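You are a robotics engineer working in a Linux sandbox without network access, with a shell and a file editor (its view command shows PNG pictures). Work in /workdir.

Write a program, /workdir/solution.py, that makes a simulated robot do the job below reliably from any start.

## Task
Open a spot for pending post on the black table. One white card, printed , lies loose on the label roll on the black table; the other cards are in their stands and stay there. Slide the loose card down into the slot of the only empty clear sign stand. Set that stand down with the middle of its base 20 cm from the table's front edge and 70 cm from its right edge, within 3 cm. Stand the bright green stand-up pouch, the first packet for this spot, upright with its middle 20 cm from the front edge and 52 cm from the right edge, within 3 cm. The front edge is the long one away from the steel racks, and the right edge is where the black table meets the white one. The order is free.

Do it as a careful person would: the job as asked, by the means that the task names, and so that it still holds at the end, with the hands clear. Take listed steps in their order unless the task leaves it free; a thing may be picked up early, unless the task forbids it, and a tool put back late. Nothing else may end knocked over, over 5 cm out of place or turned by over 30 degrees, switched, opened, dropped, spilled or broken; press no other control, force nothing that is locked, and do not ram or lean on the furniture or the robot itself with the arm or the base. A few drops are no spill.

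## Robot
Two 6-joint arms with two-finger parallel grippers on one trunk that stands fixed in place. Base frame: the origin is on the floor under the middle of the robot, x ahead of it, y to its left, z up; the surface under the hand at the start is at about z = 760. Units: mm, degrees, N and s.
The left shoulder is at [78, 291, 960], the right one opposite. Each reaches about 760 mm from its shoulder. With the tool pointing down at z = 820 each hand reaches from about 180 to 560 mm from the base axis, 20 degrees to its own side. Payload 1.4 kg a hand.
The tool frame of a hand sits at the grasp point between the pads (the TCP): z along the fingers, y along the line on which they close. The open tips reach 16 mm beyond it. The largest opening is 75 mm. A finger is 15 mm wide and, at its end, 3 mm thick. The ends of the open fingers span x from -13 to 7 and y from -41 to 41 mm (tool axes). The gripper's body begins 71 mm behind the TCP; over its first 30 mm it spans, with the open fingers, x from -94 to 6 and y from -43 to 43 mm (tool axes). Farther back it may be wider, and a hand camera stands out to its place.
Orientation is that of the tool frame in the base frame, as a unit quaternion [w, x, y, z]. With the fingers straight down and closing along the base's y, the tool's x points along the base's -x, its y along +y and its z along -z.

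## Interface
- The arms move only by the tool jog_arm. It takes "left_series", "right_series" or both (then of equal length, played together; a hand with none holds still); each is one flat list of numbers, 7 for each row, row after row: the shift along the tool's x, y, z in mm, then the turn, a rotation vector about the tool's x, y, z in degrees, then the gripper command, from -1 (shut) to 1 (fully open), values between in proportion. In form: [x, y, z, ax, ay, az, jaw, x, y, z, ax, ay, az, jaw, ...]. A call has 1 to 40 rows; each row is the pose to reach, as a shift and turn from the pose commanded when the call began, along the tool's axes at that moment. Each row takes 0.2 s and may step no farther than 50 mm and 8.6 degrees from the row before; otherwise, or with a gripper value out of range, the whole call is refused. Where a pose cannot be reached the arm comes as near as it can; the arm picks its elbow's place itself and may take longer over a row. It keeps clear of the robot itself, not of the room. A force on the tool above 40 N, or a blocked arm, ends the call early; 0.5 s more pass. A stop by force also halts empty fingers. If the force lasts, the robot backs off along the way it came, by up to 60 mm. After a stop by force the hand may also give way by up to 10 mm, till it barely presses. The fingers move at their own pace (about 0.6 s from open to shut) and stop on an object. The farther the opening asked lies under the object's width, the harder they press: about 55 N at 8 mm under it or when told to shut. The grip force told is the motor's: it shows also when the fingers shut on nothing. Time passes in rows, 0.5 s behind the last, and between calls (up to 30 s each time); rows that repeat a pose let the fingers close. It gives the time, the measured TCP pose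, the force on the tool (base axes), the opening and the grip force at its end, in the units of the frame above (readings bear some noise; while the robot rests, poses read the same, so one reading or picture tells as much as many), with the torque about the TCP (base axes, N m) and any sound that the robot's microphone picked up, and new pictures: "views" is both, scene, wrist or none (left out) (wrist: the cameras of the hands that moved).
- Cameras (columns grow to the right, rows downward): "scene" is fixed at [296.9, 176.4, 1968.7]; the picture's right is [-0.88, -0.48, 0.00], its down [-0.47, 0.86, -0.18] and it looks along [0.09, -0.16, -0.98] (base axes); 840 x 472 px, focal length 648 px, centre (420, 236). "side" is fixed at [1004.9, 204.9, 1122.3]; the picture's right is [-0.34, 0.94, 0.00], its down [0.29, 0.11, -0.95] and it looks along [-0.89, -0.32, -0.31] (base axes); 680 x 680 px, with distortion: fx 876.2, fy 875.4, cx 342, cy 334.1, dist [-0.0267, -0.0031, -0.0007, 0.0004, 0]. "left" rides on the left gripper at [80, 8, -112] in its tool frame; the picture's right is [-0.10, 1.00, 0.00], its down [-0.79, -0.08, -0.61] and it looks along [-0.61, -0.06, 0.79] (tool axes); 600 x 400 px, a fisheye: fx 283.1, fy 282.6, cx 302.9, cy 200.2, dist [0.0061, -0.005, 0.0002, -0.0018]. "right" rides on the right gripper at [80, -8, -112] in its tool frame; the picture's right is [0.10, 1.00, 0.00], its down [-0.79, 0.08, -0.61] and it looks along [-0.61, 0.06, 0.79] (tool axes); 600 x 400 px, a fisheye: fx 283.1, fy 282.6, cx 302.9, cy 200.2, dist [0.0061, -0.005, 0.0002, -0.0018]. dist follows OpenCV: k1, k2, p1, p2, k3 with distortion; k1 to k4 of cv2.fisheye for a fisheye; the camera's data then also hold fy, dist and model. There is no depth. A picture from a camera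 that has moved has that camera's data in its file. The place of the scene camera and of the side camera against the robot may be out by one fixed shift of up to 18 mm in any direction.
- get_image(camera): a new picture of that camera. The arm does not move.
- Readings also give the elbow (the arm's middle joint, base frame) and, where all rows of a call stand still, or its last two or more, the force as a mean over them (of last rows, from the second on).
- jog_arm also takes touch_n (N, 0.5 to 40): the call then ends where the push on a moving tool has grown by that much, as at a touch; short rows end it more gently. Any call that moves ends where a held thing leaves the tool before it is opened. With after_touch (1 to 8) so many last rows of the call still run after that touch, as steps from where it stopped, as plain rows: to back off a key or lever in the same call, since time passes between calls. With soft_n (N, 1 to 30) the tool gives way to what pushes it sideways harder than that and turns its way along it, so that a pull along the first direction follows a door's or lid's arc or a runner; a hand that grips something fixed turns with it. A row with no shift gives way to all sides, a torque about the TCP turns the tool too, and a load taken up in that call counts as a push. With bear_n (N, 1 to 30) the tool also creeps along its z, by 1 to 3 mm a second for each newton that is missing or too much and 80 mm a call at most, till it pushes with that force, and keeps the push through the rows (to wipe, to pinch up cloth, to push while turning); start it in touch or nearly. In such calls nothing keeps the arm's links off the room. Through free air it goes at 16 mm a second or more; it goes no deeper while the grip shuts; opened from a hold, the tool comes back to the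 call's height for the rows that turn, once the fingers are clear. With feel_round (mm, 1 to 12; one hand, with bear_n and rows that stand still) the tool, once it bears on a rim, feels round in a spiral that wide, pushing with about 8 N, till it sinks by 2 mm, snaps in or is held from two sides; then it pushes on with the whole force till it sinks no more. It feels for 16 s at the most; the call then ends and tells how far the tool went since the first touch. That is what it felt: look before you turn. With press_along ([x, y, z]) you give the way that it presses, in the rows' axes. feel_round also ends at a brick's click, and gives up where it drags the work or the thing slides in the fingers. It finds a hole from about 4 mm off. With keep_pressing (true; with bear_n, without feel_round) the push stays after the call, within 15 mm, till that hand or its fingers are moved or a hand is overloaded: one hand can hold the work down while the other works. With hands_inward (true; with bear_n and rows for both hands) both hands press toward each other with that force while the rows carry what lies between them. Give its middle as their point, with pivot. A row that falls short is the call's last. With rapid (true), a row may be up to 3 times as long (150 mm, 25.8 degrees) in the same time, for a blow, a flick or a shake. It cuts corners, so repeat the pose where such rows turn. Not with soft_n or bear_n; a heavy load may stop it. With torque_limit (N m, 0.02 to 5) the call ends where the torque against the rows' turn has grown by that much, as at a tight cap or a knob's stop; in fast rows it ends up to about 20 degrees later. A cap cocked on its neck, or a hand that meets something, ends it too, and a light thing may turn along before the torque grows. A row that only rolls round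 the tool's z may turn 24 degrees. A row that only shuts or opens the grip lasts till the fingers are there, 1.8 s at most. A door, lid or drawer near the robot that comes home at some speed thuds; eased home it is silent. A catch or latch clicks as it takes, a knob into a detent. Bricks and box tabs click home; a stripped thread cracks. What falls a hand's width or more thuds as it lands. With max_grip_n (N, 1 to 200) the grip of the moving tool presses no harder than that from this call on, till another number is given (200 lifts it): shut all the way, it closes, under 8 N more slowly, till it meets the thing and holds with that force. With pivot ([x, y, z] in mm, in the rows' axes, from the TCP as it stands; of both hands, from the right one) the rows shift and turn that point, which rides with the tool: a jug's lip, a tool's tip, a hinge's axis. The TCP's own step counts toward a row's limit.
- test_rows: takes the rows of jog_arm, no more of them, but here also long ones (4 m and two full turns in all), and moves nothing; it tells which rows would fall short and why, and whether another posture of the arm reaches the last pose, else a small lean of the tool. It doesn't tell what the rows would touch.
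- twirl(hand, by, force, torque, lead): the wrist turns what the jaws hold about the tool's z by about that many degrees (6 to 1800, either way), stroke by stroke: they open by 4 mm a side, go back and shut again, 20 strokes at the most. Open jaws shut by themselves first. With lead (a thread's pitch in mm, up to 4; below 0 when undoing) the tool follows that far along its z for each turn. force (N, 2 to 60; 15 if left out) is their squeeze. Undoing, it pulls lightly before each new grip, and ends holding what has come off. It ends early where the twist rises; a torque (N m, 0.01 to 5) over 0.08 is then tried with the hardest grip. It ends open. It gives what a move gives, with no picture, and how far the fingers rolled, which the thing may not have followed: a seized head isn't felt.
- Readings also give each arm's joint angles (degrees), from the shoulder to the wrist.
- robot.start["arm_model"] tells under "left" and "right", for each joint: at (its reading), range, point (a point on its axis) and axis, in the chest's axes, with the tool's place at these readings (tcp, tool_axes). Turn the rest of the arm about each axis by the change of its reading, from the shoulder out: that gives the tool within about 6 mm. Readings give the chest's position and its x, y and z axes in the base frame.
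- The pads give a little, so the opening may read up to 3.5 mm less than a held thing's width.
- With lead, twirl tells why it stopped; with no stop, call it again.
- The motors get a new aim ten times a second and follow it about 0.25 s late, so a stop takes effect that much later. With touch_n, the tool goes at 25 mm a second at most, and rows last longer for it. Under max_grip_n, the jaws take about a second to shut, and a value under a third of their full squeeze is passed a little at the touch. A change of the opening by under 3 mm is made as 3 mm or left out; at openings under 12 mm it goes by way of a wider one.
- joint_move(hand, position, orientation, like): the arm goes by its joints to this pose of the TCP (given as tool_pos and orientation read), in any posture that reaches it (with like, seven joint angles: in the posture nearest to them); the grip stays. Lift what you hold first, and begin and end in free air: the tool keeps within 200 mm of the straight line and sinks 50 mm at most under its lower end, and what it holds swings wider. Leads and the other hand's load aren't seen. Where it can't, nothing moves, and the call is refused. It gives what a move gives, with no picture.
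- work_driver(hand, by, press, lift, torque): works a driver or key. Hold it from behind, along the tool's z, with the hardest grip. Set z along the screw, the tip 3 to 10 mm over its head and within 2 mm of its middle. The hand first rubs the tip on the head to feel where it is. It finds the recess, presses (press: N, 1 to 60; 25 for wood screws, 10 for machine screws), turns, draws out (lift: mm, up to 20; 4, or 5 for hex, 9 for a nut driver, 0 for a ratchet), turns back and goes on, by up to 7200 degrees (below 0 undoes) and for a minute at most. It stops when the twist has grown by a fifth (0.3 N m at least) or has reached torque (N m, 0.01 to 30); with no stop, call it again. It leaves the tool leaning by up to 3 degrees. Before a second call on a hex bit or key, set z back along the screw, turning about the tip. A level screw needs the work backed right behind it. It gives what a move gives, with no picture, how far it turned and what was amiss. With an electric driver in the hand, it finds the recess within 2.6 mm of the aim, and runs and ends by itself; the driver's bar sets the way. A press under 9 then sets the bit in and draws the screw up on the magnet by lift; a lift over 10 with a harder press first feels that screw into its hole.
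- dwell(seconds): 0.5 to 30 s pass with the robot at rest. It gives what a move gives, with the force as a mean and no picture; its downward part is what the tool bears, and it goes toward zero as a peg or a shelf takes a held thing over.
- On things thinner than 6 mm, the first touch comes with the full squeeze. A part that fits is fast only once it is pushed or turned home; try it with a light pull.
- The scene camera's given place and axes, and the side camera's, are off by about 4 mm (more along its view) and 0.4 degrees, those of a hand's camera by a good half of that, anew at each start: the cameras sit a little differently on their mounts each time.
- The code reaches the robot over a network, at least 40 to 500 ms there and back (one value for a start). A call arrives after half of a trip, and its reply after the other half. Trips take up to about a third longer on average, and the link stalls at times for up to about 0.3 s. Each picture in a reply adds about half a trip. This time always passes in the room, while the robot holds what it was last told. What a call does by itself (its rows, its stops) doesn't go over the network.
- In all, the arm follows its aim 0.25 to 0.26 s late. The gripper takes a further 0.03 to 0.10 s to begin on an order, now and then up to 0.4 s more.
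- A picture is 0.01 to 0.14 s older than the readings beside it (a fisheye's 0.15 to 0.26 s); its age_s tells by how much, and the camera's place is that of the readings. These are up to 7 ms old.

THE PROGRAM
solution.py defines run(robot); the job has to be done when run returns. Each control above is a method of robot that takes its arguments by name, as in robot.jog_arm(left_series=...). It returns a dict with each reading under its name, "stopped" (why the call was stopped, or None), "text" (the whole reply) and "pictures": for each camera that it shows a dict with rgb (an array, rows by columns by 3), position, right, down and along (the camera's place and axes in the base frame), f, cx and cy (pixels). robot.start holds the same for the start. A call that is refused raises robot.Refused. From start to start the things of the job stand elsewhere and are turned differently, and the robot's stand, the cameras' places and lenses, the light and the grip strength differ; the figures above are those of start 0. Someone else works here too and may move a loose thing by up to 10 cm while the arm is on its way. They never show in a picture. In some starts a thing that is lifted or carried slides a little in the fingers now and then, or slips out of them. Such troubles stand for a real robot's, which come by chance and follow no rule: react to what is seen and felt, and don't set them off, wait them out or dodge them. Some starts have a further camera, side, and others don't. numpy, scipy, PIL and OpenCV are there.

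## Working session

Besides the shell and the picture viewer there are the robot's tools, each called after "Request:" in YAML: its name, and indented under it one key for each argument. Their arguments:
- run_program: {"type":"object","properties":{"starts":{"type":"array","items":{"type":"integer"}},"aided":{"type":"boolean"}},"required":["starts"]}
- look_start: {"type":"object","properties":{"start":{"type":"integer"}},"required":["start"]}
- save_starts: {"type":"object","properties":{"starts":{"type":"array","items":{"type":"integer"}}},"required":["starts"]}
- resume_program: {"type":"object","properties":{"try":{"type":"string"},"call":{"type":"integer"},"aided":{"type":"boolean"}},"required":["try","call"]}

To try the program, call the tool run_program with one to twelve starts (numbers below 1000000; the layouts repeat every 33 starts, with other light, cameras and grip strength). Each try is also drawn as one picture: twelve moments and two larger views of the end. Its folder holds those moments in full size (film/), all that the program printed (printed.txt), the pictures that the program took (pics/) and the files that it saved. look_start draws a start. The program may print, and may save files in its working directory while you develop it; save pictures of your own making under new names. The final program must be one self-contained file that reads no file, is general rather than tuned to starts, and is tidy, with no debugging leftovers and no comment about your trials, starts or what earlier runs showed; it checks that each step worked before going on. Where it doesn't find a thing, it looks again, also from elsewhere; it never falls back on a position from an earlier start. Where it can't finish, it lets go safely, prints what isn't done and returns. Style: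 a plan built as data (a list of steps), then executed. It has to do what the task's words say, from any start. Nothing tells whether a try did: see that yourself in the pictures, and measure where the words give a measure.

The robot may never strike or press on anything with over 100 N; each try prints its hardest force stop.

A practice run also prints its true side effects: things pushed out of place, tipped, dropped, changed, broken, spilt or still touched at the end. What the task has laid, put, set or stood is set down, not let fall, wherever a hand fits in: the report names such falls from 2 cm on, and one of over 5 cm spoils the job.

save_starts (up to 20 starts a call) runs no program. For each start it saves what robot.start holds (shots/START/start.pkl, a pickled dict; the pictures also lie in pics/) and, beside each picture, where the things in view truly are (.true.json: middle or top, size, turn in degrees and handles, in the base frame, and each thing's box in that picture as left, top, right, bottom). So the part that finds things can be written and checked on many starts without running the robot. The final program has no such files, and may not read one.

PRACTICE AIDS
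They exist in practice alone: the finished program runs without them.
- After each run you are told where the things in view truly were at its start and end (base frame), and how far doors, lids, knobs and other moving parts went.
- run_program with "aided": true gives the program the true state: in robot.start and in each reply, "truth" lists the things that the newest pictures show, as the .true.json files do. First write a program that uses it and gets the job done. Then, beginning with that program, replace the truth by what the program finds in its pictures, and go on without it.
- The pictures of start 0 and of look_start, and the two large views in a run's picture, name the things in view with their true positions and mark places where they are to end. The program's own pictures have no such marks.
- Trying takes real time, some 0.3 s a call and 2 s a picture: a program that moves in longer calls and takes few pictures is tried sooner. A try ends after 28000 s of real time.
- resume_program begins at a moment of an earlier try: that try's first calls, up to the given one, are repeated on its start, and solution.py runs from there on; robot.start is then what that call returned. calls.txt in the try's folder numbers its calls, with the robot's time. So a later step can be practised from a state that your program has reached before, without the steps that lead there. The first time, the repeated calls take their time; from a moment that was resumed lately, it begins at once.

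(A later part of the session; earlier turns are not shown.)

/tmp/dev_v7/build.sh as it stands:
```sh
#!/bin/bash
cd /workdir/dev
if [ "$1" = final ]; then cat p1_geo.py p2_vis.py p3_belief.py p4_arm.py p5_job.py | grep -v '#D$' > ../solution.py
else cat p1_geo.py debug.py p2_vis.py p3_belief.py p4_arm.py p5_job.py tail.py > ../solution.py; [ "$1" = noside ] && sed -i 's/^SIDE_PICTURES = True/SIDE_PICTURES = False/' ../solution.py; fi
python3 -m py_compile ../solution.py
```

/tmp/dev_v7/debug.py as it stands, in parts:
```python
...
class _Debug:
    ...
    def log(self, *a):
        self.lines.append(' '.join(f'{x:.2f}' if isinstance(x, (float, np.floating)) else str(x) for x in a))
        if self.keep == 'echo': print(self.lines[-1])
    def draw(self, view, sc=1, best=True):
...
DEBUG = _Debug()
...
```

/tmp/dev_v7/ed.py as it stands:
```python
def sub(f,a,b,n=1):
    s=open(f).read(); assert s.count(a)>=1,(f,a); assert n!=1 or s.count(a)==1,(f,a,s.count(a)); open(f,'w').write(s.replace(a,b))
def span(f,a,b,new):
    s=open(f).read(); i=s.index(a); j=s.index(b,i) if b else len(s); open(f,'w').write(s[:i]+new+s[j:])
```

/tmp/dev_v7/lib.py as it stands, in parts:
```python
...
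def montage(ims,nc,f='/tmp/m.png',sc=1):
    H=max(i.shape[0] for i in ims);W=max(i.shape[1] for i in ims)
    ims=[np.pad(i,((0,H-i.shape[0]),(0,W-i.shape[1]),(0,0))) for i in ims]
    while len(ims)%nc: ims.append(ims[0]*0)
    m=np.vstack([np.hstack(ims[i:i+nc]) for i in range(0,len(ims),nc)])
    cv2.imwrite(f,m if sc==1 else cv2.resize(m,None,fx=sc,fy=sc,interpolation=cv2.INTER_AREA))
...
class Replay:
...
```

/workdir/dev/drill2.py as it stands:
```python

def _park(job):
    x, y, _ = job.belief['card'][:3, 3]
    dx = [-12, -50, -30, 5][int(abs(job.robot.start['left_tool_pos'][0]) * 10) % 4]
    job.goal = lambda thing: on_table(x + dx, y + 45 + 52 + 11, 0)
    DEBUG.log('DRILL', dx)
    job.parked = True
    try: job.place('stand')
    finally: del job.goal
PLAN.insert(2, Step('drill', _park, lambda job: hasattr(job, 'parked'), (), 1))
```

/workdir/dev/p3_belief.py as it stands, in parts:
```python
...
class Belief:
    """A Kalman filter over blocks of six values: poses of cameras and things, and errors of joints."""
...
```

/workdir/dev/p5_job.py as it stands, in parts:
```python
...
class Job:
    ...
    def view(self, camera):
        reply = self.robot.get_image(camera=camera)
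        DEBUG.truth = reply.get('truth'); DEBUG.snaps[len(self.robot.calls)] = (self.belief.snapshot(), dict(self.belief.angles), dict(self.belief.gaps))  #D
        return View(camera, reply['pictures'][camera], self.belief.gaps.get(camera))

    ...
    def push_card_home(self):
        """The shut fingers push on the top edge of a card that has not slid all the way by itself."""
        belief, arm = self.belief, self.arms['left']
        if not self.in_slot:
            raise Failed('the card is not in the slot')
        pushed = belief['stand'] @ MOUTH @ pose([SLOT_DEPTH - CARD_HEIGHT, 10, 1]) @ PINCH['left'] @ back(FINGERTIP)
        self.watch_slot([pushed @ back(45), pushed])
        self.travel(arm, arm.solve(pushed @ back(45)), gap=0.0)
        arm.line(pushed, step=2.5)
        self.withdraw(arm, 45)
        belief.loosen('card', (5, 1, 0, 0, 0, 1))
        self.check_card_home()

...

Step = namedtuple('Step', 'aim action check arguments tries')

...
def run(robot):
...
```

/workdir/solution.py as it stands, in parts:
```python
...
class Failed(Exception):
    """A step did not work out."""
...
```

```bash
cd /workdir/dev && cat > /tmp/p1.py <<'EOF'
import glob,re,numpy as np
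out=[]
for r in sorted(glob.glob('../runs/01[6-8]_start*')+glob.glob('../runs/023_start*')):
    L=open(r+'/log.txt').read().split('STEP stand the pouch')[1].split('   grip')[0]
    m=re.findall(r'see (\w+) pouch ([\d.]+) (\S+) \[([^\]]*)\]',L)
    sc=[x for x in m if x[0]=='scene']; h=[x for x in m if x[0]!='scene']
    P=lambda x:np.array(x[3].split(),float)[:2]
    out.append(f"{r[8:].replace('_start',':')} {(P(h[-1])-P(sc[-1])).round() if sc else 'hid'} {h[0][2]}")
print('; '.join(out))
EOF
python3 /tmp/p1.py; cat pics.py; sed -n '/STEP stand the pouch/,/lift/p' ../runs/023_start17/log.txt | grep -a '^\[' | head -6 | tr '\n' ' '; cat > /tmp/r3.py <<'EOF'
import sys; sys.path.insert(0,'/workdir/dev')
from lib import *
import lib
exec(open('drill2.py').read(),vars(lib))
ob=Belief.observe; ims=[]; on=[0]
def observe(self,view,thing,*a):
    DEBUG.fits.clear(); s=ob(self,view,thing,*a)
    if thing=='pouch' and view.camera=='right' and any('STEP stand the pouch' in l for l in DEBUG.lines) and not self.holder['pouch']:
        print('obs',s,DEBUG.last[2:],self[thing][:2,3]); ims.append(DEBUG.draw(view,1))
        if len(ims)==3: raise KeyboardInterrupt
    return s
Belief.observe=observe; DEBUG.keep=True; DEBUG.side=lambda j:None
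try: run(Replay('023_start17'))
except KeyboardInterrupt: pass
montage([ims[0],ims[2]],2)
EOF
rm -f /tmp/m.png; python3 /tmp/r3.py
```

```text
016:1001 [-2. -0.] n1.8; 016:1002 hid n1.7; 016:1003 [2. 1.] n1.6; 016:1004 hid n2.9; 016:1005 hid n1.7; 016:1006 [-1.  0.] n1.5; 016:1007 [1. 1.] n2.7; 016:1008 [-1.  0.] n1.4; 016:1009 hid n1.4; 016:1010 [0. 0.] n1.0; 016:1011 [14. -6.] n1.1; 016:1012 [-2. -1.] n2.9; 017:1013 [-4. -2.] n3.5; 017:1014 [1. 1.] n1.3; 017:1015 [-1.  0.] n2.2; 017:1016 [-2.  0.] n1.7; 017:1017 [2. 2.] n1.8; 017:1018 [2. 1.] n1.6; 017:1019 [2. 1.] n1.7; 017:1020 [1. 1.] n1.2; 017:1021 [2. 1.] n1.6; 017:1022 [17. -8.] n1.4; 017:1023 [1. 1.] n1.1; 017:1024 [-3. -1.] n2.3; 018:1006 [-1.  0.] n1.5; 018:1007 [1. 2.] n2.4; 018:1020 [3. 1.] n2.0; 018:1025 hid n1.3; 018:1026 hid n1.2; 018:1027 [ 0. -0.] n0.9; 018:1028 [-0.  0.] n1.0; 018:1029 [-1.  0.] n0.8; 018:1030 [-1.  0.] n1.3; 018:1031 [1. 1.] n2.0; 018:1032 [-1. -0.] n1.6; 018:1033 hid n1.0; 023:101 hid n1.2; 023:1015 [-0.  0.] n2.3; 023:1016 [-2.  0.] n1.7; 023:17 [24.  2.] n1.4g2; 023:21 [2. 1.] n1.3g2; 023:3 hid n1.3; 023:31 [3. 2.] n2.3; 023:606 [-0.  1.] n1.4
# pics.py RUN ncols scale idx[:cx:cy:w:h] ...   (idx = call number as in log.txt, or a camera name for all)
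from lib import *
st,calls=pickle.load(open(f'/workdir/runs/{sys.argv[1]}/rec.pkl','rb')); nc=int(sys.argv[2]); sc=float(sys.argv[3]); ims=[]
args=[]
for a in sys.argv[4:]:
    p=a.split(':')
    args+=[[str(i+1)]+p[1:] for i,c in enumerate(calls) if c[0]=='get_image' and c[1]['camera']==p[0]] if p[0].isalpha() else [p]
for p in args:
    i,*box=map(int,p); n,kw,r=calls[i-1]; im=r['pictures'][kw['camera']]['rgb'][:,:,::-1].copy()
    if box: im=cv2.getRectSubPix(im,(box[2]+1,box[3]+1),(box[0],box[1]))
    im=(255*(im/255.)**.7).astype(np.uint8); ims.append(label(cv2.resize(im,None,fx=sc,fy=sc,interpolation=cv2.INTER_CUBIC if sc>1 else cv2.INTER_AREA),i))
montage(ims,nc)
[55] right [56] scene [58] scene [60] right [61] scene [63] right obs 0.6770833333333334 (np.float64(0.68), np.float64(0.6)) [ 459.86 -129.73]
obs 0.7835051546391752 (np.float64(0.78), np.float64(1.0)) [ 460.78 -129.12]
obs 0.9278350515463918 (np.float64(0.93), np.float64(1.4)) [ 483.72 -127.1 ]
```

View /tmp/m.png

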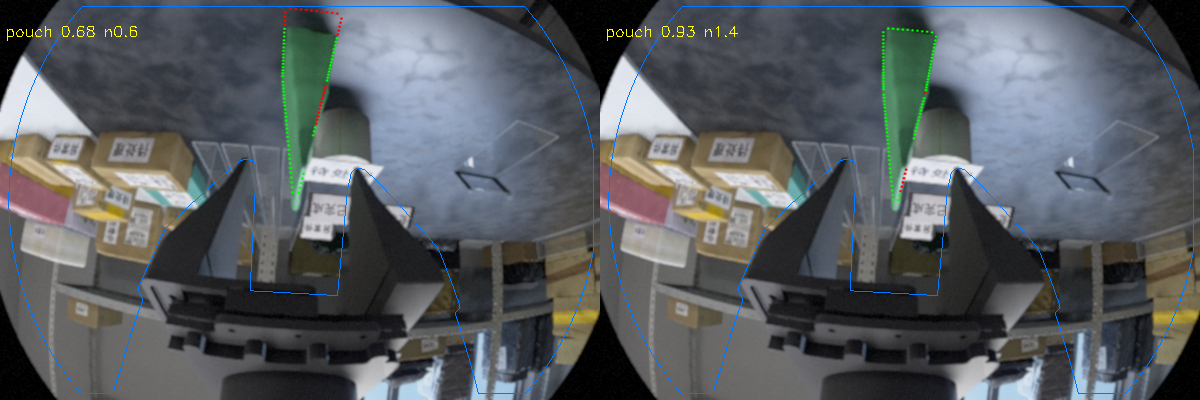

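```bash
cd /workdir/dev && python3 - <<'EOF'
from ed import *
f='p5_job.py'
sub(f,'''        if not self.in_slot:
            raise Failed('the card is not in the slot')
''','')
span(f,"Step = namedtuple('Step'",None,'''# ---------------------------------------------------------------- the plan

FIND_THINGS = 'find the card, the stand and the pouch'
FIND_EDGES = "find the table's edges"
PLACE_STAND = 'set the stand down on its spot'
PLACE_POUCH = 'stand the pouch on its spot'
BRING_CARD = 'bring the card to the stand'
INSERT_CARD = 'slide the card into the slot'
SEAT_CARD = 'get the card all the way down'
CLEAR_HANDS = 'get the hands clear'

# A step is tried till its check holds, and only if the step that it needs has worked.
Step = namedtuple('Step', 'aim needs action check arguments tries')

PLAN = [
    Step(FIND_THINGS, None, Job.locate, Job.has_found, ('card', 'stand', 'pouch'), 2),
    Step(FIND_EDGES, FIND_THINGS, Job.survey, Job.has_found, ('table',), 2),
    Step(PLACE_STAND, FIND_EDGES, Job.place, Job.is_placed, ('stand',), 5),
    Step(PLACE_POUCH, FIND_EDGES, Job.place, Job.is_placed, ('pouch',), 7),
    Step(BRING_CARD, FIND_THINGS, Job.bring_card, Job.is_brought, (), 5),
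    Step(INSERT_CARD, BRING_CARD, Job.insert_card, Job.is_in_slot, (), 4),
    Step(SEAT_CARD, INSERT_CARD, Job.push_card_home, Job.is_home, (), 2),
    Step(CLEAR_HANDS, None, Job.clear_hands, Job.has_hands_clear, (), 2),
    Step(PLACE_STAND, FIND_EDGES, Job.place, Job.is_near_goal, ('stand',), 2),
    Step(PLACE_POUCH, FIND_EDGES, Job.place, Job.is_near_goal, ('pouch',), 3),
    Step(CLEAR_HANDS, None, Job.clear_hands, Job.has_hands_clear, (), 2),
]


def attempt(job, action, *arguments):
    try:
        action(job, *arguments)
        return True
    except (Failed, job.robot.Refused, np.linalg.LinAlgError) as trouble:
        print('Trouble:', trouble)
        import traceback; DEBUG.log('TROUBLE', trouble, '@', *[f.name for f in traceback.extract_tb(trouble.__traceback__)[1:]]); DEBUG.side(job)  #D
        return False


def carry_out(job, step):
    """Returns whether the step has worked."""
    DEBUG.log('STEP', step.aim)  #D
    for _ in range(step.tries):
        if step.check(job, *step.arguments):
            return True
        if not attempt(job, step.action, *step.arguments):
            attempt(job, Job.recover)
    return step.check(job, *step.arguments)


def run(robot):
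    job, done = Job(robot), {}
    for step in PLAN:
        done[step.aim] = (step.needs is None or done[step.needs]) and carry_out(job, step)
    missing = [aim for aim, worked in done.items() if not worked]
    print('Not done: ' + '; '.join(missing) if missing else 'Done.')
''')
EOF
./build.sh final; awk 'length>120' ../solution.py; grep -c DEBUG ../solution.py; (timeout 500 python3 ksim.py 0 32 > /tmp/ks_a.txt 2>&1; timeout 250 python3 ksim.py 920 935 pouch >> /tmp/ks_a.txt 2>&1; echo end $? >> /tmp/ks_a.txt) & (YAW=4 timeout 520 python3 ksim.py 1300 1365 stand > /tmp/ks_b.txt 2>&1; echo end $? >> /tmp/ks_b.txt); wait; cut -c1-300 /tmp/ks_a.txt /tmp/ks_b.txt; rm -rf /tmp/dev_v8; cp -r /workdir/dev /tmp/dev_v8
```

```text
0
924 [ 290. -540.] ['moved pouch [-17.  51.] 6', 'stand[0. 0. 0.]', 'pouch[0. 0. 0.]'] {('place', 'l', 'pouch'): -6} ['Done.']  4s
927 [ 240. -540.] ['moved pouch [28. 36.] 1', 'stand[0. 0. 0.]', 'pouch[0. 0. 0.]'] {('place', 'l', 'pouch'): -11} ['Done.']  5s
end 0
end 0
```

Request:
run_program:
  starts: [3001,3002,3003,3004,3005,3006,3007,3008,3009,3010,3011,3012]

```text
start 3001: the program ran to its end; ended at 131 s after 90 calls; force stops 0; side effects: none; picture: runs/024_start3001/film.png
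truly, at the start (base frame, mm): status card middle [510.0, -170.0, 828.0], turned 90.0 degrees; pending sign stand slot top [487.0, -12.0, 767.0], turned 90.0 degrees; pending sign stand middle [405.0, -12.0, 786.0], turned 90.0 degrees; black table middle [729.0, 480.0, 380.0], turned -90.0 degrees; green stand-up pouch middle [391.0, -192.0, 830.0], turned -90.0 degrees; label roll middle [500.0, -170.0, 793.0], turned -90.0 degrees; small kraft pending parcel middle [605.0, -490.0, 795.0], turned -88.0 degrees
truly, at the end (base frame, mm): status card middle [553.0, 106.0, 793.0], turned 90.0 degrees; pending sign stand slot top [575.0, 105.0, 767.0], turned 90.0 degrees; pending sign stand middle [492.0, 106.0, 786.0], turned 90.0 degrees; black table middle [729.0, 480.0, 380.0], turned -90.0 degrees; green stand-up pouch middle [483.0, -69.0, 828.0]
Done.

start 3002: the program ran to its end; ended at 163 s after 96 calls; force stops 0; side effects: none; picture: runs/024_start3002/film.png
truly, at the start (base frame, mm): status card middle [560.0, -70.0, 828.0], turned 90.0 degrees; pending sign stand slot top [553.0, 109.0, 767.0], turned 90.0 degrees; pending sign stand middle [471.0, 109.0, 786.0], turned 90.0 degrees; black table middle [779.0, 580.0, 380.0], turned -90.0 degrees; green stand-up pouch middle [436.0, -158.0, 830.0], turned -90.0 degrees; label roll middle [550.0, -70.0, 793.0], turned -90.0 degrees
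truly, at the end (base frame, mm): status card middle [603.0, 214.0, 793.0], turned 90.0 degrees; pending sign stand slot top [625.0, 213.0, 767.0], turned 90.0 degrees; pending sign stand middle [543.0, 213.0, 786.0], turned 90.0 degrees; black table middle [779.0, 580.0, 380.0], turned -90.0 degrees; green stand-up pouch middle [530.0, 29.0, 828.0]
Done.

start 3003: the program ran to its end; ended at 133 s after 90 calls; force stops 0; side effects: none; picture: runs/024_start3003/film.png
truly, at the start (base frame, mm): status card middle [510.0, -120.0, 828.0], turned 90.0 degrees; pending sign stand slot top [495.0, 58.0, 767.0], turned 90.0 degrees; pending sign stand middle [413.0, 58.0, 786.0], turned 90.0 degrees; black table middle [729.0, 530.0, 380.0], turned -90.0 degrees; green stand-up pouch middle [391.0, -104.0, 830.0], turned -90.0 degrees; label roll middle [500.0, -120.0, 793.0], turned -90.0 degrees
truly, at the end (base frame, mm): status card middle [551.0, 160.0, 793.0], turned 91.0 degrees; pending sign stand slot top [573.0, 160.0, 767.0], turned 91.0 degrees; pending sign stand middle [490.0, 159.0, 786.0], turned 91.0 degrees; black table middle [729.0, 530.0, 380.0], turned -90.0 degrees; green stand-up pouch middle [482.0, -20.0, 828.0]; small kraft pending parcel middle [605.0, -440.0, 795.0], turned -88.0 degrees
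Done.

start 3004: the program ran to its end; ended at 137 s after 92 calls; force stops 0; side effects: none; picture: runs/024_start3004/film.png
truly, at the start (base frame, mm): status card middle [460.0, -120.0, 828.0], turned 90.0 degrees; pending sign stand slot top [476.0, 53.0, 767.0], turned 90.0 degrees; pending sign stand middle [394.0, 53.0, 786.0], turned 90.0 degrees; black table middle [679.0, 530.0, 380.0], turned -90.0 degrees; green stand-up pouch middle [336.0, -105.0, 830.0], turned -90.0 degrees; small kraft pending parcel middle [555.0, -440.0, 795.0], turned -88.0 degrees; label roll middle [450.0, -120.0, 793.0], turned -90.0 degrees; dented exception parcel middle [592.0, -615.0, 791.0], turned -95.0 degrees
truly, at the end (base frame, mm): status card middle [504.0, 154.0, 793.0], turned 90.0 degrees; pending sign stand slot top [525.0, 153.0, 767.0], turned 90.0 degrees; pending sign stand middle [443.0, 153.0, 786.0], turned 90.0 degrees; black table middle [679.0, 530.0, 380.0], turned -90.0 degrees; green stand-up pouch middle [435.0, -29.0, 828.0]; small kraft pending parcel middle [555.0, -440.0, 795.0], turned -88.0 degrees; label roll middle [450.0, -120.0, 793.0], turned -90.0 degrees
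Done.

start 3005: the program ran to its end; ended at 165 s after 90 calls; force stops 0; side effects: none; picture: runs/024_start3005/film.png
truly, at the start (base frame, mm): status card middle [560.0, -120.0, 828.0], turned 90.0 degrees; pending sign stand slot top [551.0, 59.0, 767.0], turned 90.0 degrees; pending sign stand middle [469.0, 59.0, 786.0], turned 90.0 degrees; black table middle [779.0, 530.0, 380.0], turned -90.0 degrees; green stand-up pouch middle [425.0, -124.0, 830.0], turned -90.0 degrees; label roll middle [550.0, -120.0, 793.0], turned -90.0 degrees
truly, at the end (base frame, mm): status card middle [600.0, 154.0, 793.0], turned 90.0 degrees; pending sign stand slot top [621.0, 154.0, 767.0], turned 90.0 degrees; pending sign stand middle [539.0, 154.0, 786.0], turned 90.0 degrees; black table middle [779.0, 530.0, 380.0], turned -90.0 degrees; green stand-up pouch middle [532.0, -25.0, 828.0]
Done.

start 3006: the program ran to its end; ended at 174 s after 91 calls; force stops 0; side effects: none; picture: runs/024_start3006/film.png
truly, at the start (base frame, mm): status card middle [460.0, -120.0, 828.0], turned 90.0 degrees; pending sign stand slot top [471.0, 33.0, 767.0], turned 90.0 degrees; pending sign stand middle [389.0, 33.0, 786.0], turned 90.0 degrees; black table middle [679.0, 530.0, 380.0], turned -90.0 degrees; green stand-up pouch middle [328.0, -105.0, 830.0], turned -90.0 degrees; small kraft pending parcel middle [555.0, -440.0, 795.0], turned -88.0 degrees; label roll middle [450.0, -120.0, 793.0], turned -90.0 degrees; dented exception parcel middle [592.0, -615.0, 791.0], turned -95.0 degrees
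truly, at the end (base frame, mm): status card middle [503.0, 155.0, 793.0], turned 90.0 degrees; pending sign stand slot top [524.0, 154.0, 767.0], turned 90.0 degrees; pending sign stand middle [442.0, 155.0, 786.0], turned 90.0 degrees; black table middle [679.0, 530.0, 380.0], turned -90.0 degrees; green stand-up pouch middle [435.0, -18.0, 828.0]; small kraft pending parcel middle [555.0, -440.0, 795.0], turned -88.0 degrees
Done.

start 3007: the program ran to its end; ended at 145 s after 90 calls; force stops 0; side effects: none; picture: runs/024_start3007/film.png
truly, at the start (base frame, mm): status card middle [560.0, -70.0, 828.0], turned 90.0 degrees; pending sign stand slot top [571.0, 75.0, 767.0], turned 90.0 degrees; pending sign stand middle [489.0, 75.0, 786.0], turned 90.0 degrees; black table middle [779.0, 580.0, 380.0], turned -90.0 degrees; green stand-up pouch middle [441.0, -77.0, 830.0], turned -90.0 degrees; label roll middle [550.0, -70.0, 793.0], turned -90.0 degrees; small kraft pending parcel middle [655.0, -390.0, 795.0], turned -88.0 degrees
truly, at the end (base frame, mm): status card middle [608.0, 214.0, 793.0], turned 89.0 degrees; pending sign stand slot top [630.0, 212.0, 767.0], turned 89.0 degrees; pending sign stand middle [547.0, 214.0, 786.0], turned 89.0 degrees; black table middle [779.0, 580.0, 380.0], turned -90.0 degrees; green stand-up pouch middle [533.0, 29.0, 828.0]
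Done.

start 3008: the program ran to its end; ended at 187 s after 105 calls; force stops 0; side effects: none; picture: runs/024_start3008/film.png
truly, at the start (base frame, mm): status card middle [510.0, -170.0, 828.0], turned 90.0 degrees; pending sign stand slot top [459.0, -10.0, 767.0], turned 90.0 degrees; pending sign stand middle [377.0, -10.0, 786.0], turned 90.0 degrees; black table middle [729.0, 480.0, 380.0], turned -90.0 degrees; green stand-up pouch middle [379.0, -188.0, 830.0], turned -90.0 degrees; label roll middle [500.0, -170.0, 793.0], turned -90.0 degrees; small kraft pending parcel middle [605.0, -490.0, 795.0], turned -88.0 degrees
truly, at the end (base frame, mm): status card middle [551.0, 105.0, 793.0], turned 91.0 degrees; pending sign stand slot top [572.0, 105.0, 767.0], turned 91.0 degrees; pending sign stand middle [490.0, 104.0, 786.0], turned 91.0 degrees; black table middle [729.0, 480.0, 380.0], turned -90.0 degrees; green stand-up pouch middle [489.0, -75.0, 828.0]; label roll middle [500.0, -170.0, 793.0], turned -90.0 degrees; small kraft pending parcel middle [605.0, -490.0, 795.0], turned -88.0 degrees
Done.

start 3009: the program ran to its end; ended at 205 s after 130 calls; force stops 0; side effects: none; picture: runs/024_start3009/film.png
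truly, at the start (base frame, mm): status card middle [510.0, -120.0, 828.0], turned 90.0 degrees; pending sign stand slot top [476.0, 41.0, 767.0], turned 90.0 degrees; pending sign stand middle [394.0, 41.0, 786.0], turned 90.0 degrees; black table middle [729.0, 530.0, 380.0], turned -90.0 degrees; green stand-up pouch middle [396.0, -154.0, 830.0], turned -90.0 degrees; label roll middle [500.0, -120.0, 793.0], turned -90.0 degrees; small kraft pending parcel middle [605.0, -440.0, 795.0], turned -88.0 degrees
truly, at the end (base frame, mm): status card middle [549.0, 162.0, 793.0], turned 92.0 degrees; pending sign stand slot top [571.0, 161.0, 767.0], turned 92.0 degrees; pending sign stand middle [488.0, 159.0, 786.0], turned 92.0 degrees; black table middle [729.0, 530.0, 380.0], turned -90.0 degrees; green stand-up pouch middle [483.0, -22.0, 828.0]; small kraft pending parcel middle [605.0, -440.0, 795.0], turned -88.0 degrees
Trouble: the pouch slid in the fingers
Trouble: the pouch slid in the fingers
Done.

start 3010: the program ran to its end; ended at 127 s after 92 calls; force stops 0; side effects: none; picture: runs/024_start3010/film.png
truly, at the start (base frame, mm): status card middle [510.0, -120.0, 828.0], turned 90.0 degrees; pending sign stand slot top [522.0, 27.0, 767.0], turned 90.0 degrees; pending sign stand middle [440.0, 27.0, 786.0], turned 90.0 degrees; black table middle [729.0, 530.0, 380.0], turned -90.0 degrees; green stand-up pouch middle [390.0, -193.0, 830.0], turned -90.0 degrees; label roll middle [500.0, -120.0, 793.0], turned -90.0 degrees; small kraft pending parcel middle [605.0, -440.0, 795.0], turned -88.0 degrees; dented exception parcel middle [642.0, -615.0, 791.0], turned -95.0 degrees
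truly, at the end (base frame, mm): status card middle [555.0, 153.0, 793.0], turned 90.0 degrees; pending sign stand slot top [576.0, 154.0, 767.0], turned 90.0 degrees; pending sign stand middle [494.0, 155.0, 786.0], turned 90.0 degrees; black table middle [729.0, 530.0, 380.0], turned -90.0 degrees; green stand-up pouch middle [484.0, -27.0, 828.0]; small kraft pending parcel middle [605.0, -440.0, 795.0], turned -88.0 degrees
Done.

start 3011: the program ran to its end; ended at 166 s after 92 calls; force stops 0; side effects: none; picture: runs/024_start3011/film.png
truly, at the start (base frame, mm): status card middle [560.0, -120.0, 828.0], turned 90.0 degrees; pending sign stand slot top [573.0, 26.0, 767.0], turned 90.0 degrees; pending sign stand middle [491.0, 26.0, 786.0], turned 90.0 degrees; black table middle [779.0, 530.0, 380.0], turned -90.0 degrees; green stand-up pouch middle [429.0, -155.0, 830.0], turned -90.0 degrees; label roll middle [550.0, -120.0, 793.0], turned -90.0 degrees
truly, at the end (base frame, mm): status card middle [601.0, 157.0, 793.0], turned 90.0 degrees; pending sign stand slot top [623.0, 157.0, 767.0], turned 90.0 degrees; pending sign stand middle [540.0, 156.0, 786.0], turned 90.0 degrees; black table middle [779.0, 530.0, 380.0], turned -90.0 degrees; green stand-up pouch middle [532.0, -21.0, 828.0]
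Done.

start 3012: the program ran to its end; ended at 141 s after 96 calls; force stops 0; side effects: none; picture: runs/024_start3012/film.png
truly, at the start (base frame, mm): status card middle [560.0, -120.0, 828.0], turned 90.0 degrees; pending sign stand slot top [503.0, 24.0, 767.0], turned 90.0 degrees; pending sign stand middle [421.0, 24.0, 786.0], turned 90.0 degrees; black table middle [779.0, 530.0, 380.0], turned -90.0 degrees; green stand-up pouch middle [386.0, -119.0, 830.0], turned -90.0 degrees; label roll middle [550.0, -120.0, 793.0], turned -90.0 degrees; small kraft pending parcel middle [655.0, -440.0, 795.0], turned -88.0 degrees
truly, at the end (base frame, mm): status card middle [603.0, 154.0, 793.0], turned 90.0 degrees; pending sign stand slot top [624.0, 154.0, 767.0], turned 90.0 degrees; pending sign stand middle [542.0, 154.0, 786.0], turned 90.0 degrees; black table middle [779.0, 530.0, 380.0], turned -90.0 degrees; green stand-up pouch middle [533.0, -30.0, 828.0]
Done.
```

```bash
cd /workdir && cp solution.py /tmp/solution_024.py
```

```text
(no output)
```

Request:
run_program:
  starts: [3013,3014,3015,3016,3017,3018,3019,3020,3021,3022,3023,3024]

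```text
start 3013: the program ran to its end; ended at 138 s after 90 calls; force stops 0; side effects: none; picture: runs/025_start3013/film.png
truly, at the start (base frame, mm): status card middle [560.0, -120.0, 828.0], turned 90.0 degrees; pending sign stand slot top [560.0, 27.0, 767.0], turned 90.0 degrees; pending sign stand middle [478.0, 27.0, 786.0], turned 90.0 degrees; black table middle [779.0, 530.0, 380.0], turned -90.0 degrees; green stand-up pouch middle [416.0, -115.0, 830.0], turned -90.0 degrees; label roll middle [550.0, -120.0, 793.0], turned -90.0 degrees
truly, at the end (base frame, mm): status card middle [602.0, 160.0, 793.0], turned 89.0 degrees; pending sign stand slot top [623.0, 158.0, 767.0], turned 89.0 degrees; pending sign stand middle [541.0, 159.0, 786.0], turned 89.0 degrees; black table middle [779.0, 530.0, 380.0], turned -90.0 degrees; green stand-up pouch middle [532.0, -25.0, 828.0]
Done.

start 3014: the program ran to its end; ended at 138 s after 96 calls; force stops 0; side effects: none; picture: runs/025_start3014/film.png
truly, at the start (base frame, mm): status card middle [510.0, -170.0, 828.0], turned 90.0 degrees; pending sign stand slot top [515.0, -27.0, 767.0], turned 90.0 degrees; pending sign stand middle [433.0, -27.0, 786.0], turned 90.0 degrees; black table middle [729.0, 480.0, 380.0], turned -90.0 degrees; green stand-up pouch middle [367.0, -227.0, 830.0], turned -90.0 degrees; label roll middle [500.0, -170.0, 793.0], turned -90.0 degrees; small kraft pending parcel middle [605.0, -490.0, 795.0], turned -88.0 degrees
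truly, at the end (base frame, mm): status card middle [553.0, 105.0, 793.0], turned 90.0 degrees; pending sign stand slot top [575.0, 105.0, 767.0], turned 90.0 degrees; pending sign stand middle [492.0, 106.0, 786.0], turned 90.0 degrees; black table middle [729.0, 480.0, 380.0], turned -90.0 degrees; green stand-up pouch middle [495.0, -71.0, 828.0]; small kraft pending parcel middle [605.0, -490.0, 795.0], turned -88.0 degrees; label roll middle [500.0, -170.0, 793.0], turned -90.0 degrees
Done.

start 3015: the program ran to its end; ended at 161 s after 95 calls; force stops 0; side effects: none; picture: runs/025_start3015/film.png
truly, at the start (base frame, mm): status card middle [460.0, -120.0, 828.0], turned 90.0 degrees; pending sign stand slot top [423.0, 51.0, 767.0], turned 90.0 degrees; pending sign stand middle [341.0, 51.0, 786.0], turned 90.0 degrees; black table middle [679.0, 530.0, 380.0], turned -90.0 degrees; green stand-up pouch middle [279.0, -195.0, 830.0], turned -90.0 degrees; label roll middle [450.0, -120.0, 793.0], turned -90.0 degrees; small kraft pending parcel middle [555.0, -440.0, 795.0], turned -88.0 degrees; status card middle [738.0, -85.0, 793.0], turned -90.0 degrees
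truly, at the end (base frame, mm): status card middle [503.0, 160.0, 793.0], turned 90.0 degrees; pending sign stand slot top [525.0, 160.0, 767.0], turned 90.0 degrees; pending sign stand middle [442.0, 160.0, 786.0], turned 90.0 degrees; black table middle [679.0, 530.0, 380.0], turned -90.0 degrees; green stand-up pouch middle [435.0, -23.0, 828.0]; small kraft pending parcel middle [555.0, -440.0, 795.0], turned -88.0 degrees
Done.

start 3016: the program ran to its end; ended at 153 s after 99 calls; force stops 0; side effects: none; picture: runs/025_start3016/film.png
truly, at the start (base frame, mm): status card middle [460.0, -70.0, 828.0], turned 90.0 degrees; pending sign stand slot top [423.0, 109.0, 767.0], turned 90.0 degrees; pending sign stand middle [341.0, 109.0, 786.0], turned 90.0 degrees; black table middle [679.0, 580.0, 380.0], turned -90.0 degrees; green stand-up pouch middle [310.0, -169.0, 830.0], turned -90.0 degrees; label roll middle [450.0, -70.0, 793.0], turned -90.0 degrees; small kraft pending parcel middle [555.0, -390.0, 795.0], turned -88.0 degrees
truly, at the end (base frame, mm): status card middle [495.0, 219.0, 793.0], turned 92.0 degrees; pending sign stand slot top [516.0, 219.0, 767.0], turned 92.0 degrees; pending sign stand middle [434.0, 215.0, 786.0], turned 92.0 degrees; black table middle [679.0, 580.0, 380.0], turned -90.0 degrees; green stand-up pouch middle [435.0, 32.0, 828.0]; small kraft pending parcel middle [555.0, -390.0, 795.0], turned -88.0 degrees
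Done.

start 3017: the program ran to its end; ended at 161 s after 115 calls; force stops 0; side effects: none; picture: runs/025_start3017/film.png
truly, at the start (base frame, mm): status card middle [510.0, -170.0, 828.0], turned 90.0 degrees; pending sign stand slot top [460.0, -15.0, 767.0], turned 90.0 degrees; pending sign stand middle [378.0, -15.0, 786.0], turned 90.0 degrees; black table middle [729.0, 480.0, 380.0], turned -90.0 degrees; green stand-up pouch middle [335.0, -231.0, 830.0], turned -90.0 degrees; label roll middle [500.0, -170.0, 793.0], turned -90.0 degrees; small kraft pending parcel middle [605.0, -490.0, 795.0], turned -88.0 degrees
truly, at the end (base frame, mm): status card middle [554.0, 111.0, 793.0], turned 90.0 degrees; pending sign stand slot top [576.0, 111.0, 767.0], turned 90.0 degrees; pending sign stand middle [493.0, 111.0, 786.0], turned 90.0 degrees; black table middle [729.0, 480.0, 380.0], turned -90.0 degrees; green stand-up pouch middle [473.0, -70.0, 828.0]
Done.

start 3018: the program ran to its end; ended at 158 s after 98 calls; force stops 0; side effects: none; picture: runs/025_start3018/film.png
truly, at the start (base frame, mm): status card middle [560.0, -120.0, 828.0], turned 90.0 degrees; pending sign stand slot top [542.0, 28.0, 767.0], turned 90.0 degrees; pending sign stand middle [460.0, 28.0, 786.0], turned 90.0 degrees; black table middle [779.0, 530.0, 380.0], turned -90.0 degrees; green stand-up pouch middle [415.0, -149.0, 830.0], turned -90.0 degrees; label roll middle [550.0, -120.0, 793.0], turned -90.0 degrees
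truly, at the end (base frame, mm): status card middle [609.0, 152.0, 793.0], turned 89.0 degrees; pending sign stand slot top [630.0, 152.0, 767.0], turned 89.0 degrees; pending sign stand middle [548.0, 154.0, 786.0], turned 89.0 degrees; black table middle [779.0, 530.0, 380.0], turned -90.0 degrees; green stand-up pouch middle [536.0, -30.0, 828.0]
Done.

start 3019: the program ran to its end; ended at 162 s after 92 calls; force stops 0; side effects: none; picture: runs/025_start3019/film.png
truly, at the start (base frame, mm): status card middle [510.0, -170.0, 828.0], turned 90.0 degrees; pending sign stand slot top [475.0, -4.0, 767.0], turned 90.0 degrees; pending sign stand middle [393.0, -4.0, 786.0], turned 90.0 degrees; black table middle [729.0, 480.0, 380.0], turned -90.0 degrees; green stand-up pouch middle [368.0, -236.0, 830.0], turned -90.0 degrees; label roll middle [500.0, -170.0, 793.0], turned -90.0 degrees; small kraft pending parcel middle [605.0, -490.0, 795.0], turned -88.0 degrees
truly, at the end (base frame, mm): status card middle [552.0, 113.0, 793.0], turned 90.0 degrees; pending sign stand slot top [573.0, 112.0, 767.0], turned 90.0 degrees; pending sign stand middle [491.0, 111.0, 786.0], turned 90.0 degrees; black table middle [729.0, 480.0, 380.0], turned -90.0 degrees; green stand-up pouch middle [478.0, -71.0, 828.0]
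Done.

start 3020: the program ran to its end; ended at 143 s after 97 calls; force stops 0; side effects: none; picture: runs/025_start3020/film.png
truly, at the start (base frame, mm): status card middle [560.0, -70.0, 828.0], turned 90.0 degrees; pending sign stand slot top [607.0, 90.0, 767.0], turned 90.0 degrees; pending sign stand middle [525.0, 90.0, 786.0], turned 90.0 degrees; black table middle [779.0, 580.0, 380.0], turned -90.0 degrees; green stand-up pouch middle [449.0, -127.0, 830.0], turned -90.0 degrees; label roll middle [550.0, -70.0, 793.0], turned -90.0 degrees
truly, at the end (base frame, mm): status card middle [613.0, 223.0, 793.0], turned 92.0 degrees; pending sign stand slot top [634.0, 222.0, 767.0], turned 92.0 degrees; pending sign stand middle [552.0, 219.0, 786.0], turned 92.0 degrees; black table middle [779.0, 580.0, 380.0], turned -90.0 degrees; green stand-up pouch middle [535.0, 27.0, 828.0]
Done.

start 3021: the program ran to its end; ended at 188 s after 100 calls; force stops 0; side effects: none; picture: runs/025_start3021/film.png
truly, at the start (base frame, mm): status card middle [460.0, -70.0, 828.0], turned 90.0 degrees; pending sign stand slot top [414.0, 76.0, 767.0], turned 90.0 degrees; pending sign stand middle [332.0, 76.0, 786.0], turned 90.0 degrees; black table middle [679.0, 580.0, 380.0], turned -90.0 degrees; green stand-up pouch middle [327.0, -110.0, 830.0], turned -90.0 degrees; label roll middle [450.0, -70.0, 793.0], turned -90.0 degrees; small kraft pending parcel middle [555.0, -390.0, 795.0], turned -88.0 degrees; dented exception parcel middle [592.0, -565.0, 791.0], turned -95.0 degrees; plain parcel middle [592.0, -698.0, 789.0], turned -87.0 degrees
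truly, at the end (base frame, mm): status card middle [502.0, 212.0, 793.0], turned 91.0 degrees; pending sign stand slot top [523.0, 212.0, 767.0], turned 91.0 degrees; pending sign stand middle [441.0, 211.0, 786.0], turned 91.0 degrees; black table middle [679.0, 580.0, 380.0], turned -90.0 degrees; green stand-up pouch middle [438.0, 27.0, 828.0]; small kraft pending parcel middle [555.0, -390.0, 795.0], turned -88.0 degrees
Done.

start 3022: the program ran to its end; ended at 181 s after 93 calls; force stops 0; side effects: none; picture: runs/025_start3022/film.png
truly, at the start (base frame, mm): status card middle [510.0, -170.0, 828.0], turned 90.0 degrees; pending sign stand slot top [519.0, -6.0, 767.0], turned 90.0 degrees; pending sign stand middle [437.0, -6.0, 786.0], turned 90.0 degrees; black table middle [729.0, 480.0, 380.0], turned -90.0 degrees; green stand-up pouch middle [402.0, -159.0, 830.0], turned -90.0 degrees; label roll middle [500.0, -170.0, 793.0], turned -90.0 degrees; small kraft pending parcel middle [605.0, -490.0, 795.0], turned -88.0 degrees
truly, at the end (base frame, mm): status card middle [553.0, 109.0, 793.0], turned 90.0 degrees; pending sign stand slot top [575.0, 109.0, 767.0], turned 90.0 degrees; pending sign stand middle [492.0, 108.0, 786.0], turned 90.0 degrees; black table middle [729.0, 480.0, 380.0], turned -90.0 degrees; green stand-up pouch middle [483.0, -65.0, 828.0]
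Done.

start 3023: the program ran to its end; ended at 146 s after 100 calls; force stops 0; side effects: none; picture: runs/025_start3023/film.png
truly, at the start (base frame, mm): status card middle [510.0, -120.0, 828.0], turned 90.0 degrees; pending sign stand slot top [502.0, 30.0, 767.0], turned 90.0 degrees; pending sign stand middle [420.0, 30.0, 786.0], turned 90.0 degrees; black table middle [729.0, 530.0, 380.0], turned -90.0 degrees; green stand-up pouch middle [423.0, -207.0, 830.0], turned -90.0 degrees; label roll middle [500.0, -120.0, 793.0], turned -90.0 degrees; small kraft pending parcel middle [605.0, -440.0, 795.0], turned -88.0 degrees; dented exception parcel middle [642.0, -615.0, 791.0], turned -95.0 degrees
truly, at the end (base frame, mm): status card middle [552.0, 160.0, 793.0], turned 90.0 degrees; pending sign stand slot top [573.0, 160.0, 767.0], turned 90.0 degrees; pending sign stand middle [491.0, 160.0, 786.0], turned 90.0 degrees; black table middle [729.0, 530.0, 380.0], turned -90.0 degrees; green stand-up pouch middle [485.0, -22.0, 828.0]; small kraft pending parcel middle [605.0, -440.0, 795.0], turned -88.0 degrees
Done.

start 3024: the program ran to its end; ended at 128 s after 92 calls; force stops 0; side effects: none; picture: runs/025_start3024/film.png
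truly, at the start (base frame, mm): status card middle [460.0, -120.0, 828.0], turned 90.0 degrees; pending sign stand slot top [422.0, 45.0, 767.0], turned 90.0 degrees; pending sign stand middle [340.0, 45.0, 786.0], turned 90.0 degrees; black table middle [679.0, 530.0, 380.0], turned -90.0 degrees; green stand-up pouch middle [293.0, -134.0, 830.0], turned -90.0 degrees; label roll middle [450.0, -120.0, 793.0], turned -90.0 degrees; small kraft pending parcel middle [555.0, -440.0, 795.0], turned -88.0 degrees; dented exception parcel middle [592.0, -615.0, 791.0], turned -95.0 degrees
truly, at the end (base frame, mm): status card middle [509.0, 160.0, 793.0], turned 90.0 degrees; pending sign stand slot top [530.0, 159.0, 767.0], turned 90.0 degrees; pending sign stand middle [448.0, 158.0, 786.0], turned 90.0 degrees; black table middle [679.0, 530.0, 380.0], turned -90.0 degrees; green stand-up pouch middle [429.0, -15.0, 828.0]; small kraft pending parcel middle [555.0, -440.0, 795.0], turned -88.0 degrees
Done.
```

Request:
run_program:
  starts: [3025,3026,3027,3028,3029,3030,3031,3032,3033]

```text
start 3025: the program ran to its end; ended at 180 s after 116 calls; force stops 0; side effects: none; picture: runs/026_start3025/film.png
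truly, at the start (base frame, mm): status card middle [560.0, -170.0, 828.0], turned 90.0 degrees; pending sign stand slot top [550.0, 5.0, 767.0], turned 90.0 degrees; pending sign stand middle [468.0, 5.0, 786.0], turned 90.0 degrees; black table middle [779.0, 480.0, 380.0], turned -90.0 degrees; green stand-up pouch middle [466.0, -265.0, 830.0], turned -90.0 degrees; label roll middle [550.0, -170.0, 793.0], turned -90.0 degrees
truly, at the end (base frame, mm): status card middle [598.0, 102.0, 793.0], turned 89.0 degrees; pending sign stand slot top [620.0, 102.0, 767.0], turned 89.0 degrees; pending sign stand middle [537.0, 103.0, 786.0], turned 89.0 degrees; black table middle [779.0, 480.0, 380.0], turned -90.0 degrees; green stand-up pouch middle [528.0, -81.0, 828.0]
Done.

start 3026: the program ran to its end; ended at 153 s after 111 calls; force stops 0; side effects: none; picture: runs/026_start3026/film.png
truly, at the start (base frame, mm): status card middle [510.0, -120.0, 828.0], turned 90.0 degrees; pending sign stand slot top [563.0, 36.0, 767.0], turned 90.0 degrees; pending sign stand middle [481.0, 36.0, 786.0], turned 90.0 degrees; black table middle [729.0, 530.0, 380.0], turned -90.0 degrees; green stand-up pouch middle [424.0, -206.0, 830.0], turned -90.0 degrees; label roll middle [500.0, -120.0, 793.0], turned -90.0 degrees; small kraft pending parcel middle [605.0, -440.0, 795.0], turned -88.0 degrees; dented exception parcel middle [642.0, -615.0, 791.0], turned -95.0 degrees
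truly, at the end (base frame, mm): status card middle [552.0, 157.0, 793.0], turned 90.0 degrees; pending sign stand slot top [573.0, 157.0, 767.0], turned 90.0 degrees; pending sign stand middle [491.0, 157.0, 786.0], turned 90.0 degrees; black table middle [729.0, 530.0, 380.0], turned -90.0 degrees; green stand-up pouch middle [480.0, -26.0, 828.0]; small kraft pending parcel middle [605.0, -440.0, 795.0], turned -88.0 degrees
Trouble: the pouch slid in the fingers
Done.

start 3027: the program ran to its end; ended at 128 s after 94 calls; force stops 0; side effects: none; picture: runs/026_start3027/film.png
truly, at the start (base frame, mm): status card middle [510.0, -120.0, 828.0], turned 90.0 degrees; pending sign stand slot top [458.0, 20.0, 767.0], turned 90.0 degrees; pending sign stand middle [376.0, 20.0, 786.0], turned 90.0 degrees; black table middle [729.0, 530.0, 380.0], turned -90.0 degrees; green stand-up pouch middle [362.0, -212.0, 830.0], turned -90.0 degrees; label roll middle [500.0, -120.0, 793.0], turned -90.0 degrees; small kraft pending parcel middle [605.0, -440.0, 795.0], turned -88.0 degrees
truly, at the end (base frame, mm): status card middle [551.0, 159.0, 793.0], turned 89.0 degrees; pending sign stand slot top [572.0, 159.0, 767.0], turned 89.0 degrees; pending sign stand middle [490.0, 160.0, 786.0], turned 89.0 degrees; black table middle [729.0, 530.0, 380.0], turned -90.0 degrees; green stand-up pouch middle [489.0, -26.0, 828.0]
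Done.

start 3028: the program ran to its end; ended at 239 s after 113 calls; force stops 0; side effects: none; picture: runs/026_start3028/film.png
truly, at the start (base frame, mm): status card middle [560.0, -170.0, 828.0], turned 90.0 degrees; pending sign stand slot top [572.0, 3.0, 767.0], turned 90.0 degrees; pending sign stand middle [490.0, 3.0, 786.0], turned 90.0 degrees; black table middle [779.0, 480.0, 380.0], turned -90.0 degrees; green stand-up pouch middle [438.0, -205.0, 830.0], turned -90.0 degrees; label roll middle [550.0, -170.0, 793.0], turned -90.0 degrees
truly, at the end (base frame, mm): status card middle [599.0, 102.0, 793.0], turned 90.0 degrees; pending sign stand slot top [621.0, 103.0, 767.0], turned 90.0 degrees; pending sign stand middle [538.0, 102.0, 786.0], turned 90.0 degrees; black table middle [779.0, 480.0, 380.0], turned -90.0 degrees; green stand-up pouch middle [528.0, -80.0, 828.0]
Trouble: the card is not in the hand
Done.

start 3029: the program ran to its end; ended at 136 s after 93 calls; force stops 0; side effects: none; picture: runs/026_start3029/film.png
truly, at the start (base frame, mm): status card middle [460.0, -120.0, 828.0], turned 90.0 degrees; pending sign stand slot top [426.0, 31.0, 767.0], turned 90.0 degrees; pending sign stand middle [344.0, 31.0, 786.0], turned 90.0 degrees; black table middle [679.0, 530.0, 380.0], turned -90.0 degrees; green stand-up pouch middle [295.0, -218.0, 830.0], turned -90.0 degrees; label roll middle [450.0, -120.0, 793.0], turned -90.0 degrees; small kraft pending parcel middle [555.0, -440.0, 795.0], turned -88.0 degrees; dented exception parcel middle [592.0, -615.0, 791.0], turned -95.0 degrees
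truly, at the end (base frame, mm): status card middle [502.0, 158.0, 793.0], turned 90.0 degrees; pending sign stand slot top [524.0, 158.0, 767.0], turned 90.0 degrees; pending sign stand middle [441.0, 158.0, 786.0], turned 90.0 degrees; black table middle [679.0, 530.0, 380.0], turned -90.0 degrees; green stand-up pouch middle [436.0, -22.0, 828.0]; small kraft pending parcel middle [555.0, -440.0, 795.0], turned -88.0 degrees
Done.

start 3030: the program ran to its end; ended at 130 s after 92 calls; force stops 0; side effects: none; picture: runs/026_start3030/film.png
truly, at the start (base frame, mm): status card middle [560.0, -120.0, 828.0], turned 90.0 degrees; pending sign stand slot top [510.0, 54.0, 767.0], turned 90.0 degrees; pending sign stand middle [428.0, 54.0, 786.0], turned 90.0 degrees; black table middle [779.0, 530.0, 380.0], turned -90.0 degrees; green stand-up pouch middle [404.0, -156.0, 830.0], turned -90.0 degrees; label roll middle [550.0, -120.0, 793.0], turned -90.0 degrees; small kraft pending parcel middle [655.0, -440.0, 795.0], turned -88.0 degrees
truly, at the end (base frame, mm): status card middle [602.0, 157.0, 793.0], turned 90.0 degrees; pending sign stand slot top [623.0, 156.0, 767.0], turned 90.0 degrees; pending sign stand middle [541.0, 156.0, 786.0], turned 90.0 degrees; black table middle [779.0, 530.0, 380.0], turned -90.0 degrees; green stand-up pouch middle [536.0, -21.0, 828.0]
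Done.

start 3031: the program ran to its end; ended at 138 s after 90 calls; force stops 0; side effects: none; picture: runs/026_start3031/film.png
truly, at the start (base frame, mm): status card middle [510.0, -120.0, 828.0], turned 90.0 degrees; pending sign stand slot top [533.0, 54.0, 767.0], turned 90.0 degrees; pending sign stand middle [451.0, 54.0, 786.0], turned 90.0 degrees; black table middle [729.0, 530.0, 380.0], turned -90.0 degrees; green stand-up pouch middle [397.0, -180.0, 830.0], turned -90.0 degrees; label roll middle [500.0, -120.0, 793.0], turned -90.0 degrees; small kraft pending parcel middle [605.0, -440.0, 795.0], turned -88.0 degrees; dented exception parcel middle [642.0, -615.0, 791.0], turned -95.0 degrees
truly, at the end (base frame, mm): status card middle [557.0, 153.0, 793.0], turned 89.0 degrees; pending sign stand slot top [579.0, 152.0, 767.0], turned 89.0 degrees; pending sign stand middle [496.0, 154.0, 786.0], turned 89.0 degrees; black table middle [729.0, 530.0, 380.0], turned -90.0 degrees; green stand-up pouch middle [483.0, -27.0, 828.0]
Done.

start 3032: the program ran to its end; ended at 137 s after 92 calls; force stops 0; side effects: none; picture: runs/026_start3032/film.png
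truly, at the start (base frame, mm): status card middle [510.0, -120.0, 828.0], turned 90.0 degrees; pending sign stand slot top [528.0, 54.0, 767.0], turned 90.0 degrees; pending sign stand middle [446.0, 54.0, 786.0], turned 90.0 degrees; black table middle [729.0, 530.0, 380.0], turned -90.0 degrees; green stand-up pouch middle [397.0, -200.0, 830.0], turned -90.0 degrees; label roll middle [500.0, -120.0, 793.0], turned -90.0 degrees; small kraft pending parcel middle [605.0, -440.0, 795.0], turned -88.0 degrees
truly, at the end (base frame, mm): status card middle [560.0, 155.0, 793.0], turned 90.0 degrees; pending sign stand slot top [582.0, 155.0, 767.0], turned 90.0 degrees; pending sign stand middle [499.0, 155.0, 786.0], turned 90.0 degrees; black table middle [729.0, 530.0, 380.0], turned -90.0 degrees; green stand-up pouch middle [483.0, -22.0, 828.0]; small kraft pending parcel middle [605.0, -440.0, 795.0], turned -88.0 degrees
Done.

start 3033: the program ran to its end; ended at 199 s after 107 calls; force stops 0; side effects: none; picture: runs/026_start3033/film.png
truly, at the start (base frame, mm): status card middle [510.0, -120.0, 828.0], turned 90.0 degrees; pending sign stand slot top [497.0, 54.0, 767.0], turned 90.0 degrees; pending sign stand middle [415.0, 54.0, 786.0], turned 90.0 degrees; black table middle [729.0, 530.0, 380.0], turned -90.0 degrees; green stand-up pouch middle [397.0, -217.0, 830.0], turned -90.0 degrees; label roll middle [500.0, -120.0, 793.0], turned -90.0 degrees; small kraft pending parcel middle [605.0, -440.0, 795.0], turned -88.0 degrees
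truly, at the end (base frame, mm): status card middle [553.0, 156.0, 793.0], turned 90.0 degrees; pending sign stand slot top [574.0, 156.0, 767.0], turned 90.0 degrees; pending sign stand middle [492.0, 157.0, 786.0], turned 90.0 degrees; black table middle [729.0, 530.0, 380.0], turned -90.0 degrees; green stand-up pouch middle [484.0, -27.0, 828.0]; small kraft pending parcel middle [605.0, -440.0, 795.0], turned -88.0 degrees
Trouble: the pouch slid in the fingers
Done.
```

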